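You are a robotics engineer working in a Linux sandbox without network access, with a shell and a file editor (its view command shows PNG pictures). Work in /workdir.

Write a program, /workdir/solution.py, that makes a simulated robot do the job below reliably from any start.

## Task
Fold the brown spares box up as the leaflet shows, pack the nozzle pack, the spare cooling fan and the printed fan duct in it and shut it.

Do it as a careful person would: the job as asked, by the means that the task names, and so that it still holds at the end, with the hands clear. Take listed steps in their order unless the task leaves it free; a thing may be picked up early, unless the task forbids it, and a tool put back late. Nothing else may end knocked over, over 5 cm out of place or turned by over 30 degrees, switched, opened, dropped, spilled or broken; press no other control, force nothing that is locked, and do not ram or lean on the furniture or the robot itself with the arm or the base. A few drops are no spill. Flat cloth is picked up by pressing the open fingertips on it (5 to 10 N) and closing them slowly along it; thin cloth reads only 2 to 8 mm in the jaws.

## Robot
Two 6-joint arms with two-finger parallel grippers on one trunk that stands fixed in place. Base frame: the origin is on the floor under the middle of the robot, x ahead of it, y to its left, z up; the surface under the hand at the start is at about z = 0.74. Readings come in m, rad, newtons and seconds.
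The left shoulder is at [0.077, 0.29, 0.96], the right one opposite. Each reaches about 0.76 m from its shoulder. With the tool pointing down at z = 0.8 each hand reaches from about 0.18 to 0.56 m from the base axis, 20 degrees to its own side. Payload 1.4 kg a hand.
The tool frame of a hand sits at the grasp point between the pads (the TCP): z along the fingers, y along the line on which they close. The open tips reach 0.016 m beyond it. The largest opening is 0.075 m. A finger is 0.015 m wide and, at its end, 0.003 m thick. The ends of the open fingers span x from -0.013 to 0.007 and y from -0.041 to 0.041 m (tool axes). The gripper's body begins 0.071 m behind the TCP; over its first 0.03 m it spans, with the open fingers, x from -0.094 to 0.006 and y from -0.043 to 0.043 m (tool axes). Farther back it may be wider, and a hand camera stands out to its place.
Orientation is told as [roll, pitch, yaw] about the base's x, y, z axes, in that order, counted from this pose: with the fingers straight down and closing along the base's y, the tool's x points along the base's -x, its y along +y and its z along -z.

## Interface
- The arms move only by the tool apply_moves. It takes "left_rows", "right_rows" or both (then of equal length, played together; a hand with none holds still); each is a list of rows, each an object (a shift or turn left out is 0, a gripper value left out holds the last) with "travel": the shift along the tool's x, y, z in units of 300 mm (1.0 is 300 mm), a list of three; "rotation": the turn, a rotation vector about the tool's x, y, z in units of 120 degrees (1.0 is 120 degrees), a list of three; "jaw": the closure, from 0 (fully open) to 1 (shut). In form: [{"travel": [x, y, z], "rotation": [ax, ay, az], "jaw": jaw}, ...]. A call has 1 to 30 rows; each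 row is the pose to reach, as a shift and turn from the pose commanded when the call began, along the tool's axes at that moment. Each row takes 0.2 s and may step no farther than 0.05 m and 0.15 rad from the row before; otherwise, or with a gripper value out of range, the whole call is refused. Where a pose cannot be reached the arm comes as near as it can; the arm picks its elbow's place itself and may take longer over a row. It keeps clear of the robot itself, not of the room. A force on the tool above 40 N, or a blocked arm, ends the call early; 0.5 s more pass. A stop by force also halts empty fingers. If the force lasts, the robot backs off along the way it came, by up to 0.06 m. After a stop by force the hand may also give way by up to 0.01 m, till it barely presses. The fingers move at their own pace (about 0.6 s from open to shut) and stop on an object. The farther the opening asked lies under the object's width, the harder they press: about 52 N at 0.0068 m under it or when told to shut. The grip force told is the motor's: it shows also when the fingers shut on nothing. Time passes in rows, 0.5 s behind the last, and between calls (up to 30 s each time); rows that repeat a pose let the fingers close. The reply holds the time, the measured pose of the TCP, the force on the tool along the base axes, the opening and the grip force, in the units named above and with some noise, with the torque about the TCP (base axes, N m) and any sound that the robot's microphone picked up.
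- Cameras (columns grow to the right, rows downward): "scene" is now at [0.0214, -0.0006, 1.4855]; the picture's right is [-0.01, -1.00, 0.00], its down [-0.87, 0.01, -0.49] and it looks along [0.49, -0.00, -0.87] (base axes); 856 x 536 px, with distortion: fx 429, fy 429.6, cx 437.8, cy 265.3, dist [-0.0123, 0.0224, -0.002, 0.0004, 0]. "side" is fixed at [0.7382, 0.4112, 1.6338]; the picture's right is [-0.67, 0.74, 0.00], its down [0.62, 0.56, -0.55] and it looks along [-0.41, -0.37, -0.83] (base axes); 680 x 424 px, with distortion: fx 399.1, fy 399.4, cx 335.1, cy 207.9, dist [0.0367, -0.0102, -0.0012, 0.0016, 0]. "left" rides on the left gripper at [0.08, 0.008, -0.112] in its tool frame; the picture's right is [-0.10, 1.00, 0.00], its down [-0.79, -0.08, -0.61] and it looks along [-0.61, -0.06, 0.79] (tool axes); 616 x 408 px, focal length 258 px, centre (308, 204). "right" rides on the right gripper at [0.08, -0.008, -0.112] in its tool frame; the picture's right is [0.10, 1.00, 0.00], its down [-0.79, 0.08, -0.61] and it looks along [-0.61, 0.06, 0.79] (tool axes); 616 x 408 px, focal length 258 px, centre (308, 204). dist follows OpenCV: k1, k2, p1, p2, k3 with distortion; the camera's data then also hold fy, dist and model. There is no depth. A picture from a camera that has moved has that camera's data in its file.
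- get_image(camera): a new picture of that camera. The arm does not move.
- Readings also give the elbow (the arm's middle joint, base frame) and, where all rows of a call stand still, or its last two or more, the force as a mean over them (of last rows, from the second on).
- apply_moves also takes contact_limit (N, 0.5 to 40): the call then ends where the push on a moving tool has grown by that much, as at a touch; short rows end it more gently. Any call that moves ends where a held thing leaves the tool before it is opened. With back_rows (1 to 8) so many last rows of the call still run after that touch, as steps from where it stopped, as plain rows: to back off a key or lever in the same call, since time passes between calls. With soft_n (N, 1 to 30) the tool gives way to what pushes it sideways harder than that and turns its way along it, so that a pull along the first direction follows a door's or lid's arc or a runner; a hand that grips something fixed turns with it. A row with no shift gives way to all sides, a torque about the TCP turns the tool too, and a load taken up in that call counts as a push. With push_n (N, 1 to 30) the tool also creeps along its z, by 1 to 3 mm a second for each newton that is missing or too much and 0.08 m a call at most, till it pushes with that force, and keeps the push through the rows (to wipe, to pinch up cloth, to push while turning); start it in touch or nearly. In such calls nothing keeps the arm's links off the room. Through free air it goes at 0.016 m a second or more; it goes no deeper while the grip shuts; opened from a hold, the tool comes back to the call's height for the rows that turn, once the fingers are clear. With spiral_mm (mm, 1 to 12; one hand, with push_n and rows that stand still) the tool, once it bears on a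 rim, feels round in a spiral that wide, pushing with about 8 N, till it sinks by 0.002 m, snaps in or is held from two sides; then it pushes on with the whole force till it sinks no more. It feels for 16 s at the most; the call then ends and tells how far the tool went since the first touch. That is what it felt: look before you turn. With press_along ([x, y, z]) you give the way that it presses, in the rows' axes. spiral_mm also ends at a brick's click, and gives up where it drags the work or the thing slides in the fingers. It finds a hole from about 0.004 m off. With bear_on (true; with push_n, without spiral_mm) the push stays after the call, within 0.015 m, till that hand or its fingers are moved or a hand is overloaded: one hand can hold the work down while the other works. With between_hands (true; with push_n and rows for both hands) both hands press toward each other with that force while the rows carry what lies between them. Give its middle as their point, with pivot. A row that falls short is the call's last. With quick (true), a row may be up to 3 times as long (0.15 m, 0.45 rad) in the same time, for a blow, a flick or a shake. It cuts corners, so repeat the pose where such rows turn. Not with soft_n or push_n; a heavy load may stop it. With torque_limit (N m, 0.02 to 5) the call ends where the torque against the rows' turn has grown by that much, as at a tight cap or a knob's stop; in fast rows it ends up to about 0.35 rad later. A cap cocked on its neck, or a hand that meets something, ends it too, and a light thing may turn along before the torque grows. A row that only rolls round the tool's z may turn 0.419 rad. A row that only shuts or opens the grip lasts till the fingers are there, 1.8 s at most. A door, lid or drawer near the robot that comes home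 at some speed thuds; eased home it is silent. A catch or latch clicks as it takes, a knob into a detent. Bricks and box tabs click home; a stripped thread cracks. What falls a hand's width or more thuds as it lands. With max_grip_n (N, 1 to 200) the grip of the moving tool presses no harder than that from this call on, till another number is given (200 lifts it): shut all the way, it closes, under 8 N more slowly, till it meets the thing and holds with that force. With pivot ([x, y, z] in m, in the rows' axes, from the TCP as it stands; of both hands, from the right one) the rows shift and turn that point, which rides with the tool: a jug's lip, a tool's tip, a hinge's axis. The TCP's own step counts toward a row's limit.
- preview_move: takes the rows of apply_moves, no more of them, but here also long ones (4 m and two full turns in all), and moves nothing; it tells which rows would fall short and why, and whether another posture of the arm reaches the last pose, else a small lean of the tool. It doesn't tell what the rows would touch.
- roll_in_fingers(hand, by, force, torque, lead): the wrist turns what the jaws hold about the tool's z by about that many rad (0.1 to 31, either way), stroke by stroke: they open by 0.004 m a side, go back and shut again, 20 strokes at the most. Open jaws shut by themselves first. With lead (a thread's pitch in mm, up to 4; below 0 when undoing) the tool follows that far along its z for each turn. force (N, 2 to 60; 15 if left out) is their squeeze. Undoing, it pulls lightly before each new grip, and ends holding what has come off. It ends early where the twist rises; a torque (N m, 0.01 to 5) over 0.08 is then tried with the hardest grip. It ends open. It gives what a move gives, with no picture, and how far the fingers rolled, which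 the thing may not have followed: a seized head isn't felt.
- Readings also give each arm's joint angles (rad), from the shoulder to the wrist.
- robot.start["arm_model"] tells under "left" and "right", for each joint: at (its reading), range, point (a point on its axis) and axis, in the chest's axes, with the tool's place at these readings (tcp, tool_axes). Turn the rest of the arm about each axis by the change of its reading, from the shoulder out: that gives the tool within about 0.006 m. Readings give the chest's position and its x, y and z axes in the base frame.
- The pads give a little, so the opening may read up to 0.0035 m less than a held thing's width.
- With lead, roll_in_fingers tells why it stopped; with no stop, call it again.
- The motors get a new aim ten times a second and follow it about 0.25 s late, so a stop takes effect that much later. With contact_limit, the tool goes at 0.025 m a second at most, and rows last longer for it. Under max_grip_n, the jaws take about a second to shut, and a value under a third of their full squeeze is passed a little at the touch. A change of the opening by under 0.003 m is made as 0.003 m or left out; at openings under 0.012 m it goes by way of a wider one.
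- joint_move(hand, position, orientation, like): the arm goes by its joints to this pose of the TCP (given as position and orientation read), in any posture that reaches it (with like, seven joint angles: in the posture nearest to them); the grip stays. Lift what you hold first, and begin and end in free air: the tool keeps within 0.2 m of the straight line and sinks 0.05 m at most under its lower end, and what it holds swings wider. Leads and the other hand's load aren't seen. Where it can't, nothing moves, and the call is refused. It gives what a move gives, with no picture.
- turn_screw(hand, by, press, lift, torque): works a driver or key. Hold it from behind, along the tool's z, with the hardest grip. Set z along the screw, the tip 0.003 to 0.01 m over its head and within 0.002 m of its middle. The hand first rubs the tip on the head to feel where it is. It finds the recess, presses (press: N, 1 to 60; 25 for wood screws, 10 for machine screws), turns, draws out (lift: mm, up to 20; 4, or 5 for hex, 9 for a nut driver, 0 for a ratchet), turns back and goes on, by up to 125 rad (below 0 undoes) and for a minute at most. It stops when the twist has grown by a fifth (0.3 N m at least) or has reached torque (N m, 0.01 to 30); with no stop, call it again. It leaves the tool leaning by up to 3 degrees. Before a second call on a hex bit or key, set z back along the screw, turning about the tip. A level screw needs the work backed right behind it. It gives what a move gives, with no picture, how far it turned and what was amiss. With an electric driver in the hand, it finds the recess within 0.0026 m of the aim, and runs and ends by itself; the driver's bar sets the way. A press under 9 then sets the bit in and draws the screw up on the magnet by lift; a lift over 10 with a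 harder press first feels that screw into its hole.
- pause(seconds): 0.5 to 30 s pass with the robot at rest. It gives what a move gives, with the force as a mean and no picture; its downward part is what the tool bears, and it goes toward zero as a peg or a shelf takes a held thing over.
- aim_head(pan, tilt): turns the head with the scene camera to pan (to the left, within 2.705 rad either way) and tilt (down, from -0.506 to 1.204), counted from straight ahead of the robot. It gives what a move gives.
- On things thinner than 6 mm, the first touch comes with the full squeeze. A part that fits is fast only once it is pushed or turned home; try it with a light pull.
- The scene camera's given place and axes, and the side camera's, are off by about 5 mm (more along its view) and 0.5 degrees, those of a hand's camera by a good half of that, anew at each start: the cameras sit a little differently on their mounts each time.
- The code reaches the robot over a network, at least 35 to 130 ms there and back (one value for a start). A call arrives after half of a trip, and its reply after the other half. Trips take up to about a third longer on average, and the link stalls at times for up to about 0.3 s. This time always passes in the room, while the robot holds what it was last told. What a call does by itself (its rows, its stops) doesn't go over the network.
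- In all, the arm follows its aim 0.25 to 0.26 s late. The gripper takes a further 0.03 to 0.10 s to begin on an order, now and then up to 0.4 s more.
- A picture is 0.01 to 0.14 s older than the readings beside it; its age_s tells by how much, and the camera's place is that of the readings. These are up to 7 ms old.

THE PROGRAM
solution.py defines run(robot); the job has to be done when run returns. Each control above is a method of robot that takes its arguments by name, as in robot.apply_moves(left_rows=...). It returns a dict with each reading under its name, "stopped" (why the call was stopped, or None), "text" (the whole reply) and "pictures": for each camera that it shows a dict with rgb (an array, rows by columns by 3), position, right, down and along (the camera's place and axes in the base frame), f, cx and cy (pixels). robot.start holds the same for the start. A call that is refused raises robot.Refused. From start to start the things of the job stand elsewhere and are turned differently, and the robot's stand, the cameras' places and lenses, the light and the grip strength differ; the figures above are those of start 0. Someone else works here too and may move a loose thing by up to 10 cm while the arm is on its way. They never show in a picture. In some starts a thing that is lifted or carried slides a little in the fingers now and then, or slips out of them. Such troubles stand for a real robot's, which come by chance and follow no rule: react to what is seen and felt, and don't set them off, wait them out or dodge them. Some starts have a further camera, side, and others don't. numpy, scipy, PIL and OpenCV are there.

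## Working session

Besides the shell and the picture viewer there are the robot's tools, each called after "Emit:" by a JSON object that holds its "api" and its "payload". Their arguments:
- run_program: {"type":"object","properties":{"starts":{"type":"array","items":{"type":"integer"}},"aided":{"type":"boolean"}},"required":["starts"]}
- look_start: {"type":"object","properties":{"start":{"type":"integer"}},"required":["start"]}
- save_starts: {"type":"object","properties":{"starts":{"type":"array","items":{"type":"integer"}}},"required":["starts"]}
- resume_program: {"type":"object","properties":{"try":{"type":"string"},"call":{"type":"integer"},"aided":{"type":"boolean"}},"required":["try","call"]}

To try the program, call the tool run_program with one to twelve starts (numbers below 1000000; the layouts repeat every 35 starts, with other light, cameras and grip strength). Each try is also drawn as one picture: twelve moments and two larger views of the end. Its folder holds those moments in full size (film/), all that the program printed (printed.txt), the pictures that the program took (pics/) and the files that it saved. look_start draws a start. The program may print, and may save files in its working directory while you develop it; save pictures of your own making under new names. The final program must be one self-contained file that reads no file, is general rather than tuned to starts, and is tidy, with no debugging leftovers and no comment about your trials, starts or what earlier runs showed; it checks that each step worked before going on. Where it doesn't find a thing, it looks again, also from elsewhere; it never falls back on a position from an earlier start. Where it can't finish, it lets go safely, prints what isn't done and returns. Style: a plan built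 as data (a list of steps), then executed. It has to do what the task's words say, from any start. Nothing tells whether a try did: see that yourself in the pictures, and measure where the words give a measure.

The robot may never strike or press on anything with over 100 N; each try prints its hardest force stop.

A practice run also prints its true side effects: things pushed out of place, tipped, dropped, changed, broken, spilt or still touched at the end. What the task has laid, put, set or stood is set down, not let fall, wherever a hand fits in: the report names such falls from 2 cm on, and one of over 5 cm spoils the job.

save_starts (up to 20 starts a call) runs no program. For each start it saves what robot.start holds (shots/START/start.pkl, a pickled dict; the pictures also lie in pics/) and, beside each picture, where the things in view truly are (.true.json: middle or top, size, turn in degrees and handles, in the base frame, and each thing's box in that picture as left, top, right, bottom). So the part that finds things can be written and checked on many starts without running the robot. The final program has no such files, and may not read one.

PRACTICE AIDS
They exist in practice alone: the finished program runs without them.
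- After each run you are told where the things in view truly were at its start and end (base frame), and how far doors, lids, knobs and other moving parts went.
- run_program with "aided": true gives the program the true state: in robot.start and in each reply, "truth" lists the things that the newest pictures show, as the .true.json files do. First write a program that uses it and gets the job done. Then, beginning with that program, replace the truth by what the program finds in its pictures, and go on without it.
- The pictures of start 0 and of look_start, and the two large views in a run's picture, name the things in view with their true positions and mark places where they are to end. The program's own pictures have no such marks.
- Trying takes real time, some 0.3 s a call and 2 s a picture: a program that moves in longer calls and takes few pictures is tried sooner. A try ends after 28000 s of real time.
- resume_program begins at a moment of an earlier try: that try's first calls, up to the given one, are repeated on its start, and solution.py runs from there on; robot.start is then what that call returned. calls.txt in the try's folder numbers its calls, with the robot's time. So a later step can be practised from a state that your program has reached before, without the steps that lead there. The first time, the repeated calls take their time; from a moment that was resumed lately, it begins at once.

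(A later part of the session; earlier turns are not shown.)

Emit:
{"api": "run_program", "payload": {"starts": [122,134,135,136,137,138,139,140,141,142,143,144], "aided": true}}

```text
start 122: the program ran to its end; ended at 683 s after 247 calls; force stops 2, the hardest at 54 N; side effects: none; picture: runs/099_start122/film.png
truly, at the start (base frame, m): brown spares box middle [0.494, 0.134, 0.741], turned 25.0 degrees; nozzle pack middle [0.429, -0.167, 0.758], turned 25.0 degrees; brown spares box inside top [0.494, 0.136, 0.743], turned 25.0 degrees; spare cooling fan middle [0.5, -0.321, 0.759], turned 25.0 degrees; printed fan duct middle [0.464, -0.244, 0.759], turned 25.0 degrees; spares order board middle [0.466, -0.249, 0.744], turned 25.0 degrees; brown spares box left back ear middle [0.354, 0.172, 0.741], turned to 0.0 degrees (shut 90.0, open 0.0); brown spares box left side middle [0.394, 0.087, 0.741], turned to -0.0 degrees (shut 90.0, open 0.0); brown spares box left front ear middle [0.434, 0.001, 0.741], turned to -0.0 degrees (shut 90.0, open 0.0); brown spares box left lid wing middle [0.325, 0.26, 0.741], turned to 0.0 degrees (shut 90.0, open 0.0); brown spares box back wall middle [0.455, 0.219, 0.741], turned to -0.0 degrees (shut 90.0, open 0.0); brown spares box inner wall middle [0.557, -0.001, 0.741], turned to 0.0 degrees (shut 90.0, open 0.0); brown spares box lid middle [0.417, 0.299, 0.741], turned to -0.0 degrees (shut 90.0, open 0.0); brown spares box wall top middle [0.546, 0.024, 0.741], turned to -0.0 degrees (shut 90.0, open 0.0); brown spares box front wall middle [0.534, 0.049, 0.741], turned to -0.0 degrees (shut 90.0, open 0.0); brown spares box lid flap middle [0.382, 0.375, 0.741], turned to 0.0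 degrees (shut 90.0, open 0.0)
truly, at the end (base frame, m): brown spares box middle [0.398, 0.212, 0.742], turned 1.0 degrees; nozzle pack middle [0.429, -0.167, 0.758], turned 25.0 degrees; brown spares box inside top [0.398, 0.214, 0.743], turned 1.0 degrees; spare cooling fan middle [0.5, -0.321, 0.759], turned 25.0 degrees; printed fan duct middle [0.464, -0.244, 0.759], turned 25.0 degrees; brown spares box left front ear middle [0.34, 0.146, 0.769], turned to 91.6 degrees (shut 90.0, open 0.0); brown spares box inner wall middle [0.402, 0.072, 0.76], turned to 51.2 degrees (shut 90.0, open 0.0); brown spares box wall top middle [0.401, 0.09, 0.742], turned to 0.3 degrees (shut 90.0, open 0.0); brown spares box front wall middle [0.4, 0.118, 0.742], turned to -0.0 degrees (shut 90.0, open 0.0); brown spares box right front ear middle [0.476, 0.122, 0.767], turned to 26.4 degrees (shut 90.0, open 0.0); brown spares box left side middle [0.309, 0.21, 0.766], turned to 84.6 degrees (shut 90.0, open 0.0); brown spares box right side middle [0.486, 0.214, 0.766], turned to 85.9 degrees (shut 90.0, open 0.0); brown spares box right back ear middle [0.487, 0.307, 0.766], turned to -5.6 degrees (shut 90.0, open 0.0); brown spares box left back ear middle [0.3, 0.302, 0.765], turned to -14.3 degrees (shut 90.0, open 0.0); brown spares box back wall middle [0.396, 0.306, 0.742], turned to -0.0 degrees (shut 90.0, open 0.0); brown spares box lid middle [0.394, 0.394, 0.741], turned to 0.0 degrees (shut 90.0, open 0.0)
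truly, parts that move: brown spares box left back ear turns from 90 (shut) to 0 (open) degrees: 0 at the start, -31.5 to 0.8 on the way, -14.3 at the end; brown spares box left side turns from 90 (shut) to 0 (open) degrees: -0 at the start, -0 to 147.6 on the way, 84.6 at the end; brown spares box left front ear turns from 90 (shut) to 0 (open) degrees: -0 at the start, -31.5 to 154.1 on the way, 91.6 at the end; brown spares box left lid wing turns from 90 (shut) to 0 (open) degrees: 0 at the start, 0 to 0.1 on the way, 0.1 at the end; brown spares box back wall turns from 90 (shut) to 0 (open) degrees: -0 at the start, -1 to 0.5 on the way, -0 at the end; brown spares box inner wall turns from 90 (shut) to 0 (open) degrees: 0 at the start, 0 to 91.6 on the way, 51.2 at the end; brown spares box lid turns from 90 (shut) to 0 (open) degrees: -0 at the start, -0.6 to 0.1 on the way, 0 at the end; brown spares box wall top turns from 90 (shut) to 0 (open) degrees: -0 at the start, -0 to 1.3 on the way, 0.3 at the end
fold an ear in: stopped in row 13 (right hand): the force on the tool passed its limit at 54 N (the readings are from after the stop); the commanded pose is now the measured one
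fold an ear in: the fingers have missed the card
fold an ear in: the fingers have missed the card
fold an ear in: a move fell short
fold an ear in: a move fell short
fold an ear in: a move fell short

start 134: the program ran to its end; ended at 1451 s after 479 calls; force stops 1, the hardest at 40 N; side effects: none; picture: runs/099_start134/film.png
truly, at the start (base frame, m): brown spares box middle [0.464, 0.156, 0.741], turned -14.0 degrees; nozzle pack middle [0.598, -0.188, 0.758], turned -83.0 degrees; brown spares box inside top [0.465, 0.158, 0.743], turned -14.0 degrees; spare cooling fan middle [0.43, -0.209, 0.759], turned -83.0 degrees; printed fan duct middle [0.514, -0.198, 0.759], turned -83.0 degrees; brown spares box left front ear middle [0.333, 0.091, 0.741], turned to -0.0 degrees (shut 90.0, open 0.0); brown spares box left side middle [0.357, 0.183, 0.741], turned to -0.0 degrees (shut 90.0, open 0.0); brown spares box front wall middle [0.441, 0.065, 0.741], turned to -0.0 degrees (shut 90.0, open 0.0); brown spares box wall top middle [0.434, 0.038, 0.741], turned to -0.0 degrees (shut 90.0, open 0.0); brown spares box inner wall middle [0.428, 0.011, 0.741], turned to -0.0 degrees (shut 90.0, open 0.0); brown spares box left back ear middle [0.38, 0.274, 0.741], turned to 0.0 degrees (shut 90.0, open 0.0); spares order board middle [0.509, -0.199, 0.744], turned -83.0 degrees; brown spares box back wall middle [0.487, 0.247, 0.741], turned to -0.0 degrees (shut 90.0, open 0.0); brown spares box right front ear middle [0.549, 0.037, 0.741], turned to -0.0 degrees (shut 90.0, open 0.0); brown spares box right side middle [0.572, 0.129, 0.741], turned to -0.0 degrees (shut 90.0, open 0.0); brown spares box left lid wing middle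 [0.413, 0.36, 0.741], turned to 0.0 degrees (shut 90.0, open 0.0)
truly, at the end (base frame, m): brown spares box middle [0.404, 0.147, 0.741], turned 1.0 degrees; nozzle pack middle [0.404, 0.121, 0.752], turned -1.0 degrees; brown spares box inside top [0.404, 0.148, 0.743], turned 1.0 degrees; spare cooling fan middle [0.435, 0.185, 0.753], turned 0.0 degrees; printed fan duct middle [0.375, 0.184, 0.753], turned -89.0 degrees; brown spares box left back ear middle [0.344, 0.212, 0.766], turned to 89.4 degrees (shut 90.0, open 0.0); brown spares box back wall middle [0.403, 0.217, 0.766], turned to 87.6 degrees (shut 90.0, open 0.0); brown spares box right back ear middle [0.462, 0.214, 0.766], turned to 89.4 degrees (shut 90.0, open 0.0); brown spares box left lid wing middle [0.325, 0.15, 0.769], turned to 99.8 degrees (shut 90.0, open 0.0); brown spares box lid middle [0.404, 0.154, 0.787], turned to 95.3 degrees (shut 90.0, open 0.0); brown spares box left side middle [0.317, 0.145, 0.766], turned to 89.8 degrees (shut 90.0, open 0.0); spares order board middle [0.509, -0.199, 0.744], turned -83.0 degrees; brown spares box right lid wing middle [0.483, 0.153, 0.769], turned to 100.1 degrees (shut 90.0, open 0.0)
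truly, parts that move: brown spares box left front ear turns from 90 (shut) to 0 (open) degrees: -0 at the start, -22.3 to 154.6 on the way, 89.6 at the end; brown spares box left side turns from 90 (shut) to 0 (open) degrees: -0 at the start, -0 to 146 on the way, 89.8 at the end; brown spares box front wall turns from 90 (shut) to 0 (open) degrees: -0 at the start, -0.1 to 91.2 on the way, 89.4 at the end; brown spares box wall top turns from 90 (shut) to 0 (open) degrees: -0 at the start, -0.8 to 91.9 on the way, 90.2 at the end; brown spares box inner wall turns from 90 (shut) to 0 (open) degrees: -0 at the start, -0 to 154.8 on the way, 89.1 at the end; brown spares box left back ear turns from 90 (shut) to 0 (open) degrees: 0 at the start, -22.6 to 154.3 on the way, 89.4 at the end; brown spares box back wall turns from 90 (shut) to 0 (open) degrees: -0 at the start, -1.9 to 90.6 on the way, 87.6 at the end; brown spares box right front ear turns from 90 (shut) to 0 (open) degrees: -0 at the start, -23.5 to 154.1 on the way, 89.6 at the end

start 135: the program ran to its end; ended at 1471 s after 496 calls; force stops 0; side effects: none; picture: runs/099_start135/film.png
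truly, at the start (base frame, m): brown spares box middle [0.406, 0.064, 0.741], turned -8.0 degrees; nozzle pack middle [0.528, -0.223, 0.758], turned -38.0 degrees; brown spares box inside top [0.406, 0.066, 0.743], turned -8.0 degrees; spare cooling fan middle [0.424, -0.357, 0.759], turned -38.0 degrees; printed fan duct middle [0.476, -0.29, 0.759], turned -38.0 degrees; brown spares box left side middle [0.295, 0.08, 0.741], turned to -0.0 degrees (shut 90.0, open 0.0); brown spares box left front ear middle [0.283, -0.014, 0.741], turned to -0.0 degrees (shut 90.0, open 0.0); brown spares box left back ear middle [0.308, 0.172, 0.741], turned to 0.0 degrees (shut 90.0, open 0.0); brown spares box front wall middle [0.393, -0.029, 0.741], turned to -0.0 degrees (shut 90.0, open 0.0); brown spares box wall top middle [0.389, -0.056, 0.741], turned to -0.0 degrees (shut 90.0, open 0.0); brown spares box back wall middle [0.418, 0.157, 0.741], turned to -0.0 degrees (shut 90.0, open 0.0); brown spares box inner wall middle [0.385, -0.083, 0.741], turned to 0.0 degrees (shut 90.0, open 0.0); brown spares box left lid wing middle [0.332, 0.262, 0.741], turned to 0.0 degrees (shut 90.0, open 0.0); brown spares box lid middle [0.431, 0.245, 0.741], turned to -0.0 degrees (shut 90.0, open 0.0); brown spares box right side middle [0.516, 0.049, 0.741], turned to -0.0 degrees (shut 90.0, open 0.0); brown spares box right front ear middle [0.503, -0.045, 0.741], turned to -0.0 degrees (shut 90.0, open 0.0)
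truly, at the end (base frame, m): brown spares box middle [0.401, 0.14, 0.741], turned 2.0 degrees; nozzle pack middle [0.402, 0.129, 0.752], turned 5.0 degrees; brown spares box inside top [0.4, 0.142, 0.743], turned 2.0 degrees; spare cooling fan middle [0.431, 0.177, 0.753], turned 90.0 degrees; printed fan duct middle [0.369, 0.177, 0.753], turned 92.0 degrees; spares order board middle [0.475, -0.294, 0.744], turned -37.0 degrees; brown spares box left back ear middle [0.339, 0.204, 0.766], turned to 89.5 degrees (shut 90.0, open 0.0); brown spares box back wall middle [0.398, 0.21, 0.766], turned to 87.6 degrees (shut 90.0, open 0.0); brown spares box right back ear middle [0.457, 0.209, 0.766], turned to 89.4 degrees (shut 90.0, open 0.0); brown spares box lid middle [0.4, 0.147, 0.788], turned to 94.8 degrees (shut 90.0, open 0.0); brown spares box left lid wing middle [0.321, 0.142, 0.77], turned to 99.0 degrees (shut 90.0, open 0.0); brown spares box left side middle [0.314, 0.137, 0.766], turned to 89.8 degrees (shut 90.0, open 0.0); brown spares box right lid wing middle [0.479, 0.149, 0.77], turned to 99.8 degrees (shut 90.0, open 0.0); brown spares box right side middle [0.487, 0.144, 0.766], turned to 89.8 degrees (shut 90.0, open 0.0)
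truly, parts that move: brown spares box left side turns from 90 (shut) to 0 (open) degrees: -0 at the start, -0 to 144.2 on the way, 89.8 at the end; brown spares box left front ear turns from 90 (shut) to 0 (open) degrees: -0 at the start, -17.7 to 154.1 on the way, 89.6 at the end; brown spares box left back ear turns from 90 (shut) to 0 (open) degrees: 0 at the start, -18 to 154.7 on the way, 89.5 at the end; brown spares box front wall turns from 90 (shut) to 0 (open) degrees: -0 at the start, -0.2 to 90.7 on the way, 89.4 at the end; brown spares box wall top turns from 90 (shut) to 0 (open) degrees: -0 at the start, -0.2 to 92.5 on the way, 90.6 at the end; brown spares box back wall turns from 90 (shut) to 0 (open) degrees: -0 at the start, -0.9 to 90.6 on the way, 87.6 at the end; brown spares box inner wall turns from 90 (shut) to 0 (open) degrees: 0 at the start, 0 to 154.9 on the way, 88.6 at the end; brown spares box left lid wing turns from 90 (shut) to 0 (open) degrees: 0 at the start, 0 to 166.4 on the way, 99 at the end
pack the nozzle pack: stopped in row 6 (right hand): the held thing left the tool; the commanded pose is now the measured one

start 136: the program ran to its end; ended at 1396 s after 475 calls; force stops 0; side effects: none; picture: runs/099_start136/film.png
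truly, at the start (base frame, m): brown spares box middle [0.395, 0.177, 0.741], turned 17.0 degrees; nozzle pack middle [0.395, -0.153, 0.758], turned 105.0 degrees; brown spares box inside top [0.395, 0.179, 0.743], turned 17.0 degrees; spare cooling fan middle [0.559, -0.11, 0.759], turned 105.0 degrees; printed fan duct middle [0.477, -0.132, 0.759], turned 105.0 degrees; brown spares box left side middle [0.289, 0.145, 0.741], turned to 0.0 degrees (shut 90.0, open 0.0); brown spares box left back ear middle [0.262, 0.234, 0.741], turned to 0.0 degrees (shut 90.0, open 0.0); brown spares box left front ear middle [0.317, 0.054, 0.741], turned to -0.0 degrees (shut 90.0, open 0.0); brown spares box back wall middle [0.368, 0.267, 0.741], turned to -0.0 degrees (shut 90.0, open 0.0); brown spares box front wall middle [0.422, 0.088, 0.741], turned to -0.0 degrees (shut 90.0, open 0.0); brown spares box left lid wing middle [0.245, 0.325, 0.741], turned to 0.0 degrees (shut 90.0, open 0.0); brown spares box wall top middle [0.431, 0.061, 0.741], turned to -0.0 degrees (shut 90.0, open 0.0); brown spares box lid middle [0.342, 0.352, 0.741], turned to 0.0 degrees (shut 90.0, open 0.0); brown spares box inner wall middle [0.439, 0.035, 0.741], turned to -0.0 degrees (shut 90.0, open 0.0); brown spares box right side middle [0.501, 0.21, 0.741], turned to -0.0 degrees (shut 90.0, open 0.0); brown spares box right back ear middle [0.474, 0.299, 0.741], turned to 0.0 degrees (shut 90.0, open 0.0)
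truly, at the end (base frame, m): brown spares box middle [0.395, 0.15, 0.741], turned 2.0 degrees; nozzle pack middle [0.389, 0.124, 0.752], turned -178.0 degrees; brown spares box inside top [0.394, 0.152, 0.743], turned 2.0 degrees; spare cooling fan middle [0.426, 0.177, 0.753], turned 92.0 degrees; printed fan duct middle [0.364, 0.177, 0.753], turned -177.0 degrees; brown spares box left back ear middle [0.333, 0.213, 0.766], turned to 89.8 degrees (shut 90.0, open 0.0); brown spares box back wall middle [0.392, 0.22, 0.766], turned to 87.7 degrees (shut 90.0, open 0.0); brown spares box right back ear middle [0.451, 0.218, 0.766], turned to 89.7 degrees (shut 90.0, open 0.0); brown spares box lid middle [0.394, 0.157, 0.787], turned to 95.3 degrees (shut 90.0, open 0.0); brown spares box left lid wing middle [0.315, 0.152, 0.769], turned to 99.2 degrees (shut 90.0, open 0.0); brown spares box left side middle [0.308, 0.146, 0.766], turned to 89.8 degrees (shut 90.0, open 0.0); brown spares box right lid wing middle [0.473, 0.158, 0.769], turned to 100.8 degrees (shut 90.0, open 0.0); brown spares box right side middle [0.481, 0.153, 0.766], turned to 89.8 degrees (shut 90.0, open 0.0)
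truly, parts that move: brown spares box left side turns from 90 (shut) to 0 (open) degrees: 0 at the start, 0 to 141.5 on the way, 89.8 at the end; brown spares box left back ear turns from 90 (shut) to 0 (open) degrees: 0 at the start, -15.5 to 153.9 on the way, 89.8 at the end; brown spares box left front ear turns from 90 (shut) to 0 (open) degrees: -0 at the start, -15.5 to 154.5 on the way, 89.6 at the end; brown spares box back wall turns from 90 (shut) to 0 (open) degrees: -0 at the start, -0.8 to 90.6 on the way, 87.7 at the end; brown spares box front wall turns from 90 (shut) to 0 (open) degrees: -0 at the start, -0.1 to 90.6 on the way, 89.4 at the end; brown spares box left lid wing turns from 90 (shut) to 0 (open) degrees: 0 at the start, 0 to 166.9 on the way, 99.2 at the end; brown spares box wall top turns from 90 (shut) to 0 (open) degrees: -0 at the start, -0.3 to 94.1 on the way, 92 at the end; brown spares box lid turns from 90 (shut) to 0 (open) degrees: 0 at the start, -0.1 to 95.3 on the way, 95.3 at the end

start 137: the program ran to its end; ended at 1463 s after 489 calls; force stops 0; side effects: none; picture: runs/099_start137/film.png
truly, at the start (base frame, m): brown spares box middle [0.419, 0.044, 0.741], turned -4.0 degrees; nozzle pack middle [0.453, -0.388, 0.758], turned -169.0 degrees; brown spares box inside top [0.419, 0.046, 0.743], turned -4.0 degrees; spare cooling fan middle [0.422, -0.221, 0.759], turned -169.0 degrees; printed fan duct middle [0.438, -0.305, 0.759], turned -169.0 degrees; brown spares box left side middle [0.309, 0.053, 0.741], turned to -0.0 degrees (shut 90.0, open 0.0); brown spares box left front ear middle [0.301, -0.042, 0.741], turned to -0.0 degrees (shut 90.0, open 0.0); spares order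 board middle [0.437, -0.3, 0.744], turned -169.0 degrees; brown spares box left back ear middle [0.316, 0.146, 0.741], turned to 0.0 degrees (shut 90.0, open 0.0); brown spares box front wall middle [0.412, -0.049, 0.741], turned to -0.0 degrees (shut 90.0, open 0.0); brown spares box wall top middle [0.41, -0.077, 0.741], turned to -0.0 degrees (shut 90.0, open 0.0); brown spares box inner wall middle [0.408, -0.105, 0.741], turned to 0.0 degrees (shut 90.0, open 0.0); brown spares box back wall middle [0.427, 0.138, 0.741], turned to -0.0 degrees (shut 90.0, open 0.0); brown spares box left lid wing middle [0.334, 0.237, 0.741], turned to 0.0 degrees (shut 90.0, open 0.0); brown spares box right side middle [0.53, 0.035, 0.741], turned to -0.0 degrees (shut 90.0, open 0.0); brown spares box right front ear middle [0.523, -0.059, 0.741], turned to -0.0 degrees (shut 90.0, open 0.0)
truly, at the end (base frame, m): brown spares box middle [0.388, 0.133, 0.741], turned 5.0 degrees; nozzle pack middle [0.39, 0.11, 0.752], turned 6.0 degrees; brown spares box inside top [0.388, 0.135, 0.743], turned 5.0 degrees; spare cooling fan middle [0.417, 0.168, 0.753], turned -85.0 degrees; printed fan duct middle [0.354, 0.167, 0.753], turned -86.0 degrees; spares order board middle [0.438, -0.3, 0.744], turned -170.0 degrees; brown spares box left back ear middle [0.323, 0.194, 0.766], turned to 90.0 degrees (shut 90.0, open 0.0); brown spares box back wall middle [0.382, 0.203, 0.766], turned to 87.7 degrees (shut 90.0, open 0.0); brown spares box right back ear middle [0.441, 0.204, 0.766], turned to 89.9 degrees (shut 90.0, open 0.0); brown spares box lid middle [0.387, 0.14, 0.787], turned to 95.0 degrees (shut 90.0, open 0.0); brown spares box left lid wing middle [0.308, 0.131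, 0.769], turned to 99.0 degrees (shut 90.0, open 0.0); brown spares box left side middle [0.301, 0.126, 0.766], turned to 89.8 degrees (shut 90.0, open 0.0); brown spares box right lid wing middle [0.466, 0.145, 0.769], turned to 99.9 degrees (shut 90.0, open 0.0); brown spares box right side middle [0.474, 0.14, 0.766], turned to 89.8 degrees (shut 90.0, open 0.0); yellow towel middle [0.675, 0.589, 0.765], its own corners [[0.705, 0.689, 0.748], [0.605, 0.608, 0.741], [0.649, 0.468, 0.743], [0.724, 0.636, 0.755]], 20% lying open
truly, parts that move: brown spares box left side turns from 90 (shut) to 0 (open) degrees: -0 at the start, -0 to 148.5 on the way, 89.8 at the end; brown spares box left front ear turns from 90 (shut) to 0 (open) degrees: -0 at the start, -28.4 to 153.9 on the way, 89.6 at the end; brown spares box left back ear turns from 90 (shut) to 0 (open) degrees: 0 at the start, -28.9 to 153.9 on the way, 90 at the end; brown spares box front wall turns from 90 (shut) to 0 (open) degrees: -0 at the start, -0.4 to 90.7 on the way, 89.4 at the end; brown spares box wall top turns from 90 (shut) to 0 (open) degrees: -0 at the start, -0 to 92.6 on the way, 90.6 at the end; brown spares box inner wall turns from 90 (shut) to 0 (open) degrees: 0 at the start, 0 to 154.9 on the way, 88.6 at the end; brown spares box back wall turns from 90 (shut) to 0 (open) degrees: -0 at the start, -1.2 to 90.6 on the way, 87.7 at the end; brown spares box left lid wing turns from 90 (shut) to 0 (open) degrees: 0 at the start, 0 to 166.4 on the way, 99 at the end

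start 138: the program ran to its end; ended at 1415 s after 458 calls; force stops 0; side effects: none; picture: runs/099_start138/film.png
truly, at the start (base frame, m): brown spares box middle [0.479, 0.245, 0.741], turned 24.0 degrees; nozzle pack middle [0.578, -0.065, 0.758], turned -28.0 degrees; brown spares box inside top [0.478, 0.246, 0.743], turned 24.0 degrees; spare cooling fan middle [0.498, -0.215, 0.759], turned -28.0 degrees; printed fan duct middle [0.538, -0.14, 0.759], turned -28.0 degrees; brown spares box left side middle [0.377, 0.2, 0.741], turned to -0.0 degrees (shut 90.0, open 0.0); brown spares box left back ear middle [0.34, 0.286, 0.741], turned to 0.0 degrees (shut 90.0, open 0.0); brown spares box left front ear middle [0.415, 0.113, 0.741], turned to -0.0 degrees (shut 90.0, open 0.0); brown spares box left lid wing middle [0.313, 0.374, 0.741], turned to 0.0 degrees (shut 90.0, open 0.0); brown spares box back wall middle [0.442, 0.331, 0.741], turned to -0.0 degrees (shut 90.0, open 0.0); brown spares box front wall middle [0.517, 0.159, 0.741], turned to -0.0 degrees (shut 90.0, open 0.0); brown spares box lid middle [0.406, 0.412, 0.741], turned to 0.0 degrees (shut 90.0, open 0.0); brown spares box wall top middle [0.528, 0.133, 0.741], turned to -0.0 degrees (shut 90.0, open 0.0); brown spares box inner wall middle [0.539, 0.108, 0.741], turned to 0.0 degrees (shut 90.0, open 0.0); brown spares box right side middle [0.581, 0.289, 0.741], turned to -0.0 degrees (shut 90.0, open 0.0); brown spares box right back ear middle [0.544, 0.375, 0.741], turned to 0.0 degrees (shut 90.0, open 0.0)
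truly, at the end (base frame, m): brown spares box middle [0.4, 0.151, 0.741], turned 2.0 degrees; nozzle pack middle [0.398, 0.126, 0.752], turned 2.0 degrees; brown spares box inside top [0.4, 0.153, 0.743], turned 2.0 degrees; spare cooling fan middle [0.428, 0.196, 0.753], turned 91.0 degrees; printed fan duct middle [0.364, 0.19, 0.753], turned 92.0 degrees; brown spares box left back ear middle [0.338, 0.214, 0.766], turned to 89.5 degrees (shut 90.0, open 0.0); brown spares box back wall middle [0.397, 0.221, 0.766], turned to 87.7 degrees (shut 90.0, open 0.0); brown spares box right back ear middle [0.456, 0.219, 0.766], turned to 89.6 degrees (shut 90.0, open 0.0); brown spares box lid middle [0.399, 0.158, 0.787], turned to 95.3 degrees (shut 90.0, open 0.0); brown spares box left lid wing middle [0.32, 0.153, 0.769], turned to 98.4 degrees (shut 90.0, open 0.0); brown spares box left side middle [0.313, 0.147, 0.766], turned to 89.8 degrees (shut 90.0, open 0.0); brown spares box right lid wing middle [0.479, 0.159, 0.769], turned to 98.8 degrees (shut 90.0, open 0.0); brown spares box right side middle [0.486, 0.154, 0.766], turned to 89.8 degrees (shut 90.0, open 0.0)
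truly, parts that move: brown spares box left side turns from 90 (shut) to 0 (open) degrees: -0 at the start, -0 to 143.5 on the way, 89.8 at the end; brown spares box left back ear turns from 90 (shut) to 0 (open) degrees: 0 at the start, -21 to 154.5 on the way, 89.5 at the end; brown spares box left front ear turns from 90 (shut) to 0 (open) degrees: -0 at the start, -20.9 to 154.2 on the way, 89.6 at the end; brown spares box left lid wing turns from 90 (shut) to 0 (open) degrees: 0 at the start, 0 to 165.9 on the way, 98.4 at the end; brown spares box back wall turns from 90 (shut) to 0 (open) degrees: -0 at the start, -0.7 to 90.6 on the way, 87.7 at the end; brown spares box front wall turns from 90 (shut) to 0 (open) degrees: -0 at the start, -0.3 to 90.7 on the way, 89.4 at the end; brown spares box lid turns from 90 (shut) to 0 (open) degrees: 0 at the start, 0 to 95.4 on the way, 95.3 at the end; brown spares box wall top turns from 90 (shut) to 0 (open) degrees: -0 at the start, -0.2 to 94.2 on the way, 92.1 at the end

start 139: the program ran to its end; ended at 1447 s after 482 calls; force stops 0; side effects: none; picture: runs/099_start139/film.png
truly, at the start (base frame, m): brown spares box middle [0.385, 0.283, 0.741], turned -163.0 degrees; nozzle pack middle [0.536, -0.095, 0.758], turned -86.0 degrees; brown spares box inside top [0.386, 0.281, 0.743], turned -163.0 degrees; spare cooling fan middle [0.367, -0.106, 0.759], turned -86.0 degrees; printed fan duct middle [0.452, -0.101, 0.759], turned -86.0 degrees; brown spares box right side middle [0.279, 0.25, 0.741], turned to 0.0 degrees (shut 90.0, open 0.0); brown spares box right back ear middle [0.307, 0.161, 0.741], turned to 0.0 degrees (shut 90.0, open 0.0); brown spares box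 right front ear middle [0.251, 0.341, 0.741], turned to -0.0 degrees (shut 90.0, open 0.0); brown spares box back wall middle [0.413, 0.193, 0.741], turned to -0.0 degrees (shut 90.0, open 0.0); brown spares box front wall middle [0.358, 0.372, 0.741], turned to -0.0 degrees (shut 90.0, open 0.0); brown spares box wall top middle [0.35, 0.399, 0.741], turned to -0.0 degrees (shut 90.0, open 0.0); brown spares box inner wall middle [0.342, 0.425, 0.741], turned to -0.0 degrees (shut 90.0, open 0.0); brown spares box right lid wing middle [0.344, 0.076, 0.741], turned to 0.0 degrees (shut 90.0, open 0.0); brown spares box lid middle [0.439, 0.108, 0.741], turned to -0.0 degrees (shut 90.0, open 0.0); brown spares box left side middle [0.492, 0.315, 0.741], turned to -0.0 degrees (shut 90.0, open 0.0); brown spares box left back ear middle [0.519, 0.226, 0.741], turned to 0.0 degrees (shut 90.0, open 0.0)
truly, at the end (base frame, m): brown spares box middle [0.41, 0.143, 0.741], turned -3.0 degrees; nozzle pack middle [0.407, 0.113, 0.752], turned -5.0 degrees; brown spares box inside top [0.41, 0.144, 0.743], turned -3.0 degrees; spare cooling fan middle [0.444, 0.179, 0.753], turned -2.0 degrees; printed fan duct middle [0.383, 0.18, 0.753], turned -93.0 degrees; brown spares box left back ear middle [0.354, 0.212, 0.766], turned to 89.5 degrees (shut 90.0, open 0.0); brown spares box back wall middle [0.414, 0.213, 0.766], turned to 87.6 degrees (shut 90.0, open 0.0); brown spares box right back ear middle [0.472, 0.205, 0.766], turned to 89.4 degrees (shut 90.0, open 0.0); brown spares box left lid wing middle [0.331, 0.152, 0.769], turned to 98.4 degrees (shut 90.0, open 0.0); brown spares box left side middle [0.323, 0.147, 0.766], turned to 89.7 degrees (shut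 90.0, open 0.0); brown spares box lid middle [0.41, 0.15, 0.788], turned to 95.0 degrees (shut 90.0, open 0.0); brown spares box right lid wing middle [0.489, 0.143, 0.769], turned to 100.8 degrees (shut 90.0, open 0.0)
truly, parts that move: brown spares box right side turns from 90 (shut) to 0 (open) degrees: 0 at the start, 0 to 141 on the way, 89.7 at the end; brown spares box right back ear turns from 90 (shut) to 0 (open) degrees: 0 at the start, -13.5 to 154.1 on the way, 89.4 at the end; brown spares box right front ear turns from 90 (shut) to 0 (open) degrees: -0 at the start, -13.5 to 153.9 on the way, 89.6 at the end; brown spares box back wall turns from 90 (shut) to 0 (open) degrees: -0 at the start, -1 to 90.6 on the way, 87.6 at the end; brown spares box front wall turns from 90 (shut) to 0 (open) degrees: -0 at the start, -0.1 to 90.6 on the way, 89.4 at the end; brown spares box wall top turns from 90 (shut) to 0 (open) degrees: -0 at the start, -0 to 92.1 on the way, 90.4 at the end; brown spares box inner wall turns from 90 (shut) to 0 (open) degrees: -0 at the start, -0 to 154.7 on the way, 88.8 at the end; brown spares box right lid wing turns from 90 (shut) to 0 (open) degrees: 0 at the start, 0 to 169.6 on the way, 100.8 at the end

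start 140: the program ran to its end; ended at 1394 s after 465 calls; force stops 0; side effects: none; picture: runs/099_start140/film.png
truly, at the start (base frame, m): brown spares box middle [0.389, 0.134, 0.741], turned -5.0 degrees; nozzle pack middle [0.34, -0.228, 0.758], turned 111.0 degrees; brown spares box inside top [0.389, 0.136, 0.743], turned -5.0 degrees; spare cooling fan middle [0.499, -0.167, 0.759], turned 111.0 degrees; printed fan duct middle [0.42, -0.198, 0.759], turned 111.0 degrees; brown spares box left side middle [0.278, 0.144, 0.741], turned to -0.0 degrees (shut 90.0, open 0.0); brown spares box left front ear middle [0.27, 0.049, 0.741], turned to -0.0 degrees (shut 90.0, open 0.0); spares order board middle [0.424, -0.196, 0.744], turned 111.0 degrees; brown spares box front wall middle [0.381, 0.041, 0.741], turned to -0.0 degrees (shut 90.0, open 0.0); brown spares box wall top middle [0.379, 0.013, 0.741], turned to -0.0 degrees (shut 90.0, open 0.0); brown spares box inner wall middle [0.376, -0.014, 0.741], turned to 0.0 degrees (shut 90.0, open 0.0); brown spares box left back ear middle [0.286, 0.237, 0.741], turned to 0.0 degrees (shut 90.0, open 0.0); brown spares box back wall middle [0.397, 0.228, 0.741], turned to -0.0 degrees (shut 90.0, open 0.0); brown spares box right side middle [0.5, 0.125, 0.741], turned to -0.0 degrees (shut 90.0, open 0.0); brown spares box right front ear middle [0.491, 0.03, 0.741], turned to -0.0 degrees (shut 90.0, open 0.0); brown spares box left lid wing middle [0.305, 0.327, 0.741], turned to 0.0 degrees (shut 90.0, open 0.0)
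truly, at the end (base frame, m): brown spares box middle [0.401, 0.131, 0.741], turned 1.0 degrees; nozzle pack middle [0.402, 0.104, 0.752], turned -178.0 degrees; brown spares box inside top [0.401, 0.132, 0.743], turned 1.0 degrees; spare cooling fan middle [0.432, 0.17, 0.753], turned 179.0 degrees; printed fan duct middle [0.369, 0.162, 0.753], turned 180.0 degrees; brown spares box left back ear middle [0.341, 0.195, 0.766], turned to 89.5 degrees (shut 90.0, open 0.0); brown spares box back wall middle [0.4, 0.201, 0.766], turned to 87.7 degrees (shut 90.0, open 0.0); spares order board middle [0.424, -0.195, 0.744], turned 111.0 degrees; brown spares box right back ear middle [0.459, 0.198, 0.766], turned to 89.5 degrees (shut 90.0, open 0.0); brown spares box lid middle [0.401, 0.138, 0.787], turned to 95.3 degrees (shut 90.0, open 0.0); brown spares box left lid wing middle [0.321, 0.134, 0.769], turned to 98.2 degrees (shut 90.0, open 0.0); brown spares box left side middle [0.314, 0.129, 0.766], turned to 89.8 degrees (shut 90.0, open 0.0); yellow towel middle [0.625, 0.639, 0.765], its own corners [[0.655, 0.739, 0.748], [0.555, 0.658, 0.741], [0.599, 0.518, 0.743], [0.674, 0.686, 0.755]], 20% lying open
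truly, parts that move: brown spares box left side turns from 90 (shut) to 0 (open) degrees: -0 at the start, -0 to 144 on the way, 89.8 at the end; brown spares box left front ear turns from 90 (shut) to 0 (open) degrees: -0 at the start, -17.4 to 154.3 on the way, 89.6 at the end; brown spares box front wall turns from 90 (shut) to 0 (open) degrees: -0 at the start, -0.2 to 90.6 on the way, 89.4 at the end; brown spares box wall top turns from 90 (shut) to 0 (open) degrees: -0 at the start, -0 to 93.2 on the way, 91.5 at the end; brown spares box inner wall turns from 90 (shut) to 0 (open) degrees: 0 at the start, 0 to 154.9 on the way, 87.7 at the end; brown spares box left back ear turns from 90 (shut) to 0 (open) degrees: 0 at the start, -17.7 to 154.4 on the way, 89.5 at the end; brown spares box back wall turns from 90 (shut) to 0 (open) degrees: -0 at the start, -1.2 to 90.6 on the way, 87.7 at the end; brown spares box right side turns from 90 (shut) to 0 (open) degrees: -0 at the start, -0 to 153.4 on the way, 89.8 at the end

start 141: the program ran to its end; ended at 1416 s after 482 calls; force stops 0; side effects: none; picture: runs/099_start141/film.png
truly, at the start (base frame, m): brown spares box middle [0.401, 0.177, 0.741], turned 36.0 degrees; nozzle pack middle [0.455, -0.187, 0.758], turned 83.0 degrees; brown spares box inside top [0.4, 0.178, 0.743], turned 36.0 degrees; spare cooling fan middle [0.624, -0.209, 0.759], turned 83.0 degrees; printed fan duct middle [0.539, -0.198, 0.759], turned 83.0 degrees; brown spares box left side middle [0.311, 0.112, 0.741], turned to 0.0 degrees (shut 90.0, open 0.0); brown spares box left front ear middle [0.367, 0.035, 0.741], turned to -0.0 degrees (shut 90.0, open 0.0); brown spares box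 left back ear middle [0.256, 0.187, 0.741], turned to 0.0 degrees (shut 90.0, open 0.0); brown spares box front wall middle [0.456, 0.101, 0.741], turned to -0.0 degrees (shut 90.0, open 0.0); brown spares box wall top middle [0.472, 0.079, 0.741], turned to -0.0 degrees (shut 90.0, open 0.0); spares order board middle [0.544, -0.199, 0.744], turned 83.0 degrees; brown spares box back wall middle [0.346, 0.253, 0.741], turned to -0.0 degrees (shut 90.0, open 0.0); brown spares box inner wall middle [0.488, 0.056, 0.741], turned to -0.0 degrees (shut 90.0, open 0.0); brown spares box left lid wing middle [0.211, 0.268, 0.741], turned to 0.0 degrees (shut 90.0, open 0.0); brown spares box right side middle [0.491, 0.242, 0.741], turned to -0.0 degrees (shut 90.0, open 0.0); brown spares box lid middle [0.294, 0.324, 0.741], turned to -0.0 degrees (shut 90.0, open 0.0)
truly, at the end (base frame, m): brown spares box middle [0.392, 0.136, 0.741], turned 5.0 degrees; nozzle pack middle [0.393, 0.111, 0.752], turned -176.0 degrees; brown spares box inside top [0.391, 0.137, 0.743], turned 5.0 degrees; spare cooling fan middle [0.419, 0.179, 0.753], turned -176.0 degrees; printed fan duct middle [0.359, 0.175, 0.753], turned -175.0 degrees; brown spares box left back ear middle [0.327, 0.196, 0.766], turned to 89.7 degrees (shut 90.0, open 0.0); brown spares box back wall middle [0.385, 0.206, 0.766], turned to 87.7 degrees (shut 90.0, open 0.0); brown spares box right back ear middle [0.444, 0.207, 0.766], turned to 89.5 degrees (shut 90.0, open 0.0); brown spares box lid middle [0.391, 0.143, 0.787], turned to 95.3 degrees (shut 90.0, open 0.0); brown spares box left lid wing middle [0.313, 0.133, 0.769], turned to 101.1 degrees (shut 90.0, open 0.0); brown spares box left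 side middle [0.305, 0.128, 0.766], turned to 89.8 degrees (shut 90.0, open 0.0); brown spares box right lid wing middle [0.469, 0.148, 0.769], turned to 100.4 degrees (shut 90.0, open 0.0); brown spares box right side middle [0.478, 0.144, 0.766], turned to 89.8 degrees (shut 90.0, open 0.0)
truly, parts that move: brown spares box left side turns from 90 (shut) to 0 (open) degrees: 0 at the start, 0 to 141.6 on the way, 89.8 at the end; brown spares box left front ear turns from 90 (shut) to 0 (open) degrees: -0 at the start, -15.8 to 154.2 on the way, 89.6 at the end; brown spares box left back ear turns from 90 (shut) to 0 (open) degrees: 0 at the start, -15.8 to 154.4 on the way, 89.7 at the end; brown spares box front wall turns from 90 (shut) to 0 (open) degrees: -0 at the start, -0.2 to 91 on the way, 89.4 at the end; brown spares box wall top turns from 90 (shut) to 0 (open) degrees: -0 at the start, -0 to 94.2 on the way, 92.1 at the end; brown spares box back wall turns from 90 (shut) to 0 (open) degrees: -0 at the start, -1.2 to 90.6 on the way, 87.7 at the end; brown spares box inner wall turns from 90 (shut) to 0 (open) degrees: -0 at the start, -0 to 154.8 on the way, 87.1 at the end; brown spares box left lid wing turns from 90 (shut) to 0 (open) degrees: 0 at the start, 0 to 169.8 on the way, 101.1 at the end

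start 142: the program ran to its end; ended at 1538 s after 503 calls; force stops 0; side effects: none; picture: runs/099_start142/film.png
truly, at the start (base frame, m): brown spares box middle [0.508, 0.158, 0.741], turned 13.0 degrees; nozzle pack middle [0.513, -0.148, 0.758], turned 64.0 degrees; brown spares box inside top [0.507, 0.16, 0.743], turned 13.0 degrees; spare cooling fan middle [0.665, -0.223, 0.759], turned 64.0 degrees; printed fan duct middle [0.589, -0.186, 0.759], turned 64.0 degrees; brown spares box left side middle [0.399, 0.134, 0.741], turned to -0.0 degrees (shut 90.0, open 0.0); brown spares box left front ear middle [0.42, 0.041, 0.741], turned to -0.0 degrees (shut 90.0, open 0.0); brown spares box left back ear middle [0.379, 0.225, 0.741], turned to 0.0 degrees (shut 90.0, open 0.0); brown spares box front wall middle [0.528, 0.067, 0.741], turned to -0.0 degrees (shut 90.0, open 0.0); brown spares box left lid wing middle [0.369, 0.317, 0.741], turned to 0.0 degrees (shut 90.0, open 0.0); brown spares box back wall middle [0.487, 0.25, 0.741], turned to -0.0 degrees (shut 90.0, open 0.0); brown spares box wall top middle [0.534, 0.039, 0.741], turned to -0.0 degrees (shut 90.0, open 0.0); brown spares box inner wall middle [0.54, 0.013, 0.741], turned to -0.0 degrees (shut 90.0, open 0.0); brown spares box lid middle [0.468, 0.336, 0.741], turned to 0.0 degrees (shut 90.0, open 0.0); brown spares box right side middle [0.616, 0.182, 0.741], turned to -0.0 degrees (shut 90.0, open 0.0); brown spares box right front ear middle [0.637, 0.09, 0.741], turned to -0.0 degrees (shut 90.0, open 0.0)
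truly, at the end (base frame, m): brown spares box middle [0.455, 0.141, 0.741], turned -2.0 degrees; nozzle pack middle [0.455, 0.115, 0.752], turned 178.0 degrees; brown spares box inside top [0.455, 0.143, 0.743], turned -2.0 degrees; spare cooling fan middle [0.489, 0.171, 0.753], turned 177.0 degrees; printed fan duct middle [0.428, 0.183, 0.753], turned 177.0 degrees; brown spares box left back ear middle [0.398, 0.209, 0.766], turned to 89.5 degrees (shut 90.0, open 0.0); brown spares box back wall middle [0.457, 0.211, 0.766], turned to 87.5 degrees (shut 90.0, open 0.0); brown spares box left lid wing middle [0.376, 0.148, 0.771], turned to 100.6 degrees (shut 90.0, open 0.0); brown spares box left side middle [0.368, 0.144, 0.766], turned to 89.8 degrees (shut 90.0, open 0.0); brown spares box right back ear middle [0.516, 0.205, 0.766], turned to 89.5 degrees (shut 90.0, open 0.0); brown spares box lid middle [0.455, 0.148, 0.789], turned to 93.4 degrees (shut 90.0, open 0.0)
truly, parts that move: brown spares box left side turns from 90 (shut) to 0 (open) degrees: -0 at the start, -0 to 143.2 on the way, 89.8 at the end; brown spares box left front ear turns from 90 (shut) to 0 (open) degrees: -0 at the start, -14.6 to 149.9 on the way, 89.6 at the end; brown spares box left back ear turns from 90 (shut) to 0 (open) degrees: 0 at the start, -14.8 to 154.7 on the way, 89.5 at the end; brown spares box front wall turns from 90 (shut) to 0 (open) degrees: -0 at the start, -2.8 to 90.6 on the way, 89.4 at the end; brown spares box left lid wing turns from 90 (shut) to 0 (open) degrees: 0 at the start, 0 to 169.2 on the way, 100.6 at the end; brown spares box back wall turns from 90 (shut) to 0 (open) degrees: -0 at the start, -1.2 to 90.6 on the way, 87.5 at the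 end; brown spares box wall top turns from 90 (shut) to 0 (open) degrees: -0 at the start, -0 to 93.9 on the way, 92 at the end; brown spares box inner wall turns from 90 (shut) to 0 (open) degrees: -0 at the start, -0 to 154.7 on the way, 87.2 at the end

start 143: the program ran to its end; ended at 1557 s after 514 calls; force stops 1, the hardest at 40 N; side effects: none; picture: runs/099_start143/film.png
truly, at the start (base frame, m): brown spares box middle [0.449, 0.172, 0.741], turned 13.0 degrees; nozzle pack middle [0.397, -0.201, 0.758], turned 97.0 degrees; brown spares box inside top [0.448, 0.173, 0.743], turned 13.0 degrees; spare cooling fan middle [0.566, -0.18, 0.759], turned 97.0 degrees; printed fan duct middle [0.482, -0.191, 0.759], turned 97.0 degrees; brown spares box left side middle [0.34, 0.147, 0.741], turned to -0.0 degrees (shut 90.0, open 0.0); brown spares box left front ear middle [0.361, 0.055, 0.741], turned to -0.0 degrees (shut 90.0, open 0.0); brown spares box left back ear middle [0.32, 0.238, 0.741], turned to 0.0 degrees (shut 90.0, open 0.0); brown spares box front wall middle [0.469, 0.08, 0.741], turned to -0.0 degrees (shut 90.0, open 0.0); brown spares box wall top middle [0.475, 0.053, 0.741], turned to -0.0 degrees (shut 90.0, open 0.0); brown spares box inner wall middle [0.481, 0.026, 0.741], turned to -0.0 degrees (shut 90.0, open 0.0); spares order board middle [0.487, -0.19, 0.744], turned 97.0 degrees; brown spares box back wall middle [0.428, 0.263, 0.741], turned to -0.0 degrees (shut 90.0, open 0.0); brown spares box left lid wing middle [0.31, 0.33, 0.741], turned to 0.0 degrees (shut 90.0, open 0.0); brown spares box right side middle [0.557, 0.196, 0.741], turned to -0.0 degrees (shut 90.0, open 0.0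); brown spares box right front ear middle [0.578, 0.103, 0.741], turned to -0.0 degrees (shut 90.0, open 0.0)
truly, at the end (base frame, m): brown spares box middle [0.402, 0.139, 0.741], turned 3.0 degrees; nozzle pack middle [0.403, 0.113, 0.752], turned -176.0 degrees; brown spares box inside top [0.402, 0.141, 0.743], turned 3.0 degrees; spare cooling fan middle [0.432, 0.181, 0.753], turned -177.0 degrees; printed fan duct middle [0.368, 0.17, 0.753], turned -177.0 degrees; brown spares box left back ear middle [0.339, 0.201, 0.766], turned to 90.4 degrees (shut 90.0, open 0.0); brown spares box back wall middle [0.398, 0.209, 0.766], turned to 87.7 degrees (shut 90.0, open 0.0); brown spares box right back ear middle [0.457, 0.208, 0.766], turned to 90.3 degrees (shut 90.0, open 0.0); brown spares box lid middle [0.401, 0.146, 0.787], turned to 94.9 degrees (shut 90.0, open 0.0); brown spares box left lid wing middle [0.322, 0.14, 0.769], turned to 98.9 degrees (shut 90.0, open 0.0); brown spares box left side middle [0.315, 0.134, 0.766], turned to 89.8 degrees (shut 90.0, open 0.0); spares order board middle [0.493, -0.189, 0.744], turned 97.0 degrees; brown spares box right lid wing middle [0.48, 0.148, 0.769], turned to 100.0 degrees (shut 90.0, open 0.0); brown spares box right side middle [0.488, 0.144, 0.766], turned to 89.8 degrees (shut 90.0, open 0.0)
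truly, parts that move: brown spares box left side turns from 90 (shut) to 0 (open) degrees: -0 at the start, -0 to 148.4 on the way, 89.8 at the end; brown spares box left front ear turns from 90 (shut) to 0 (open) degrees: -0 at the start, -27.8 to 154.2 on the way, 89.6 at the end; brown spares box left back ear turns from 90 (shut) to 0 (open) degrees: 0 at the start, -28.2 to 154.7 on the way, 90.4 at the end; brown spares box front wall turns from 90 (shut) to 0 (open) degrees: -0 at the start, -0.7 to 90.7 on the way, 89.4 at the end; brown spares box wall top turns from 90 (shut) to 0 (open) degrees: -0 at the start, -0.1 to 92.3 on the way, 90.4 at the end; brown spares box inner wall turns from 90 (shut) to 0 (open) degrees: -0 at the start, -0 to 154.7 on the way, 88.8 at the end; brown spares box back wall turns from 90 (shut) to 0 (open) degrees: -0 at the start, -0.9 to 90.6 on the way, 87.7 at the end; brown spares box left lid wing turns from 90 (shut) to 0 (open) degrees: 0 at the start, 0 to 166.3 on the way, 98.9 at the end
raise the near side: the box is not as it was thought to be

start 144: the program ran to its end; ended at 1585 s after 531 calls; force stops 0; side effects: none; picture: runs/099_start144/film.png
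truly, at the start (base frame, m): brown spares box middle [0.504, 0.226, 0.741], turned 3.0 degrees; nozzle pack middle [0.531, -0.103, 0.758], turned -39.0 degrees; brown spares box inside top [0.504, 0.228, 0.743], turned 3.0 degrees; spare cooling fan middle [0.424, -0.236, 0.759], turned -39.0 degrees; printed fan duct middle [0.478, -0.169, 0.759], turned -39.0 degrees; brown spares box left side middle [0.393, 0.22, 0.741], turned to -0.0 degrees (shut 90.0, open 0.0); brown spares box left front ear middle [0.399, 0.125, 0.741], turned to -0.0 degrees (shut 90.0, open 0.0); brown spares box left back ear middle [0.388, 0.313, 0.741], turned to 0.0 degrees (shut 90.0, open 0.0); brown spares box front wall middle [0.51, 0.133, 0.741], turned to -0.0 degrees (shut 90.0, open 0.0); brown spares box back wall middle [0.499, 0.32, 0.741], turned to -0.0 degrees (shut 90.0, open 0.0); brown spares box wall top middle [0.511, 0.105, 0.741], turned to -0.0 degrees (shut 90.0, open 0.0); brown spares box left lid wing middle [0.393, 0.406, 0.741], turned to 0.0 degrees (shut 90.0, open 0.0); brown spares box inner wall middle [0.513, 0.078, 0.741], turned to -0.0 degrees (shut 90.0, open 0.0); brown spares box lid middle [0.494, 0.408, 0.741], turned to 0.0 degrees (shut 90.0, open 0.0); brown spares box right side middle [0.615, 0.233, 0.741], turned to -0.0 degrees (shut 90.0, open 0.0); brown spares box right front ear middle [0.62, 0.138, 0.741], turned to -0.0 degrees (shut 90.0, open 0.0)
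truly, at the end (base frame, m): brown spares box middle [0.403, 0.134, 0.741], turned 2.0 degrees; nozzle pack middle [0.403, 0.108, 0.752], turned 3.0 degrees; brown spares box inside top [0.403, 0.135, 0.743], turned 2.0 degrees; spare cooling fan middle [0.433, 0.179, 0.753], turned 92.0 degrees; printed fan duct middle [0.373, 0.165, 0.753], turned 5.0 degrees; brown spares box left back ear middle [0.341, 0.197, 0.766], turned to 89.6 degrees (shut 90.0, open 0.0); brown spares box back wall middle [0.4, 0.204, 0.766], turned to 87.7 degrees (shut 90.0, open 0.0); brown spares box right back ear middle [0.459, 0.202, 0.766], turned to 89.7 degrees (shut 90.0, open 0.0); brown spares box lid middle [0.403, 0.141, 0.787], turned to 95.0 degrees (shut 90.0, open 0.0); brown spares box left lid wing middle [0.324, 0.135, 0.769], turned to 100.2 degrees (shut 90.0, open 0.0); brown spares box left side middle [0.317, 0.13, 0.766], turned to 89.7 degrees (shut 90.0, open 0.0); spares order board middle [0.475, -0.173, 0.744], turned -39.0 degrees; brown spares box right lid wing middle [0.482, 0.142, 0.769], turned to 98.5 degrees (shut 90.0, open 0.0); brown spares box right side middle [0.49, 0.137, 0.766], turned to 89.7 degrees (shut 90.0, open 0.0)
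truly, parts that move: brown spares box left side turns from 90 (shut) to 0 (open) degrees: -0 at the start, -0 to 140.3 on the way, 89.7 at the end; brown spares box left front ear turns from 90 (shut) to 0 (open) degrees: -0 at the start, -12.7 to 154.3 on the way, 89.6 at the end; brown spares box left back ear turns from 90 (shut) to 0 (open) degrees: 0 at the start, -12.7 to 154 on the way, 89.6 at the end; brown spares box front wall turns from 90 (shut) to 0 (open) degrees: -0 at the start, -0.1 to 90.8 on the way, 89.4 at the end; brown spares box back wall turns from 90 (shut) to 0 (open) degrees: -0 at the start, -1.3 to 90.6 on the way, 87.7 at the end; brown spares box wall top turns from 90 (shut) to 0 (open) degrees: -0 at the start, -0 to 92.8 on the way, 91.2 at the end; brown spares box left lid wing turns from 90 (shut) to 0 (open) degrees: 0 at the start, 0 to 168.7 on the way, 100.2 at the end; brown spares box inner wall turns from 90 (shut) to 0 (open) degrees: -0 at the start, -0 to 154.8 on the way, 87.9 at the end
pack the cooling fan: stopped in row 13 (right hand): the held thing left the tool; the commanded pose is now the measured one
pack the cooling fan: the fingers have missed the cooling fan
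```

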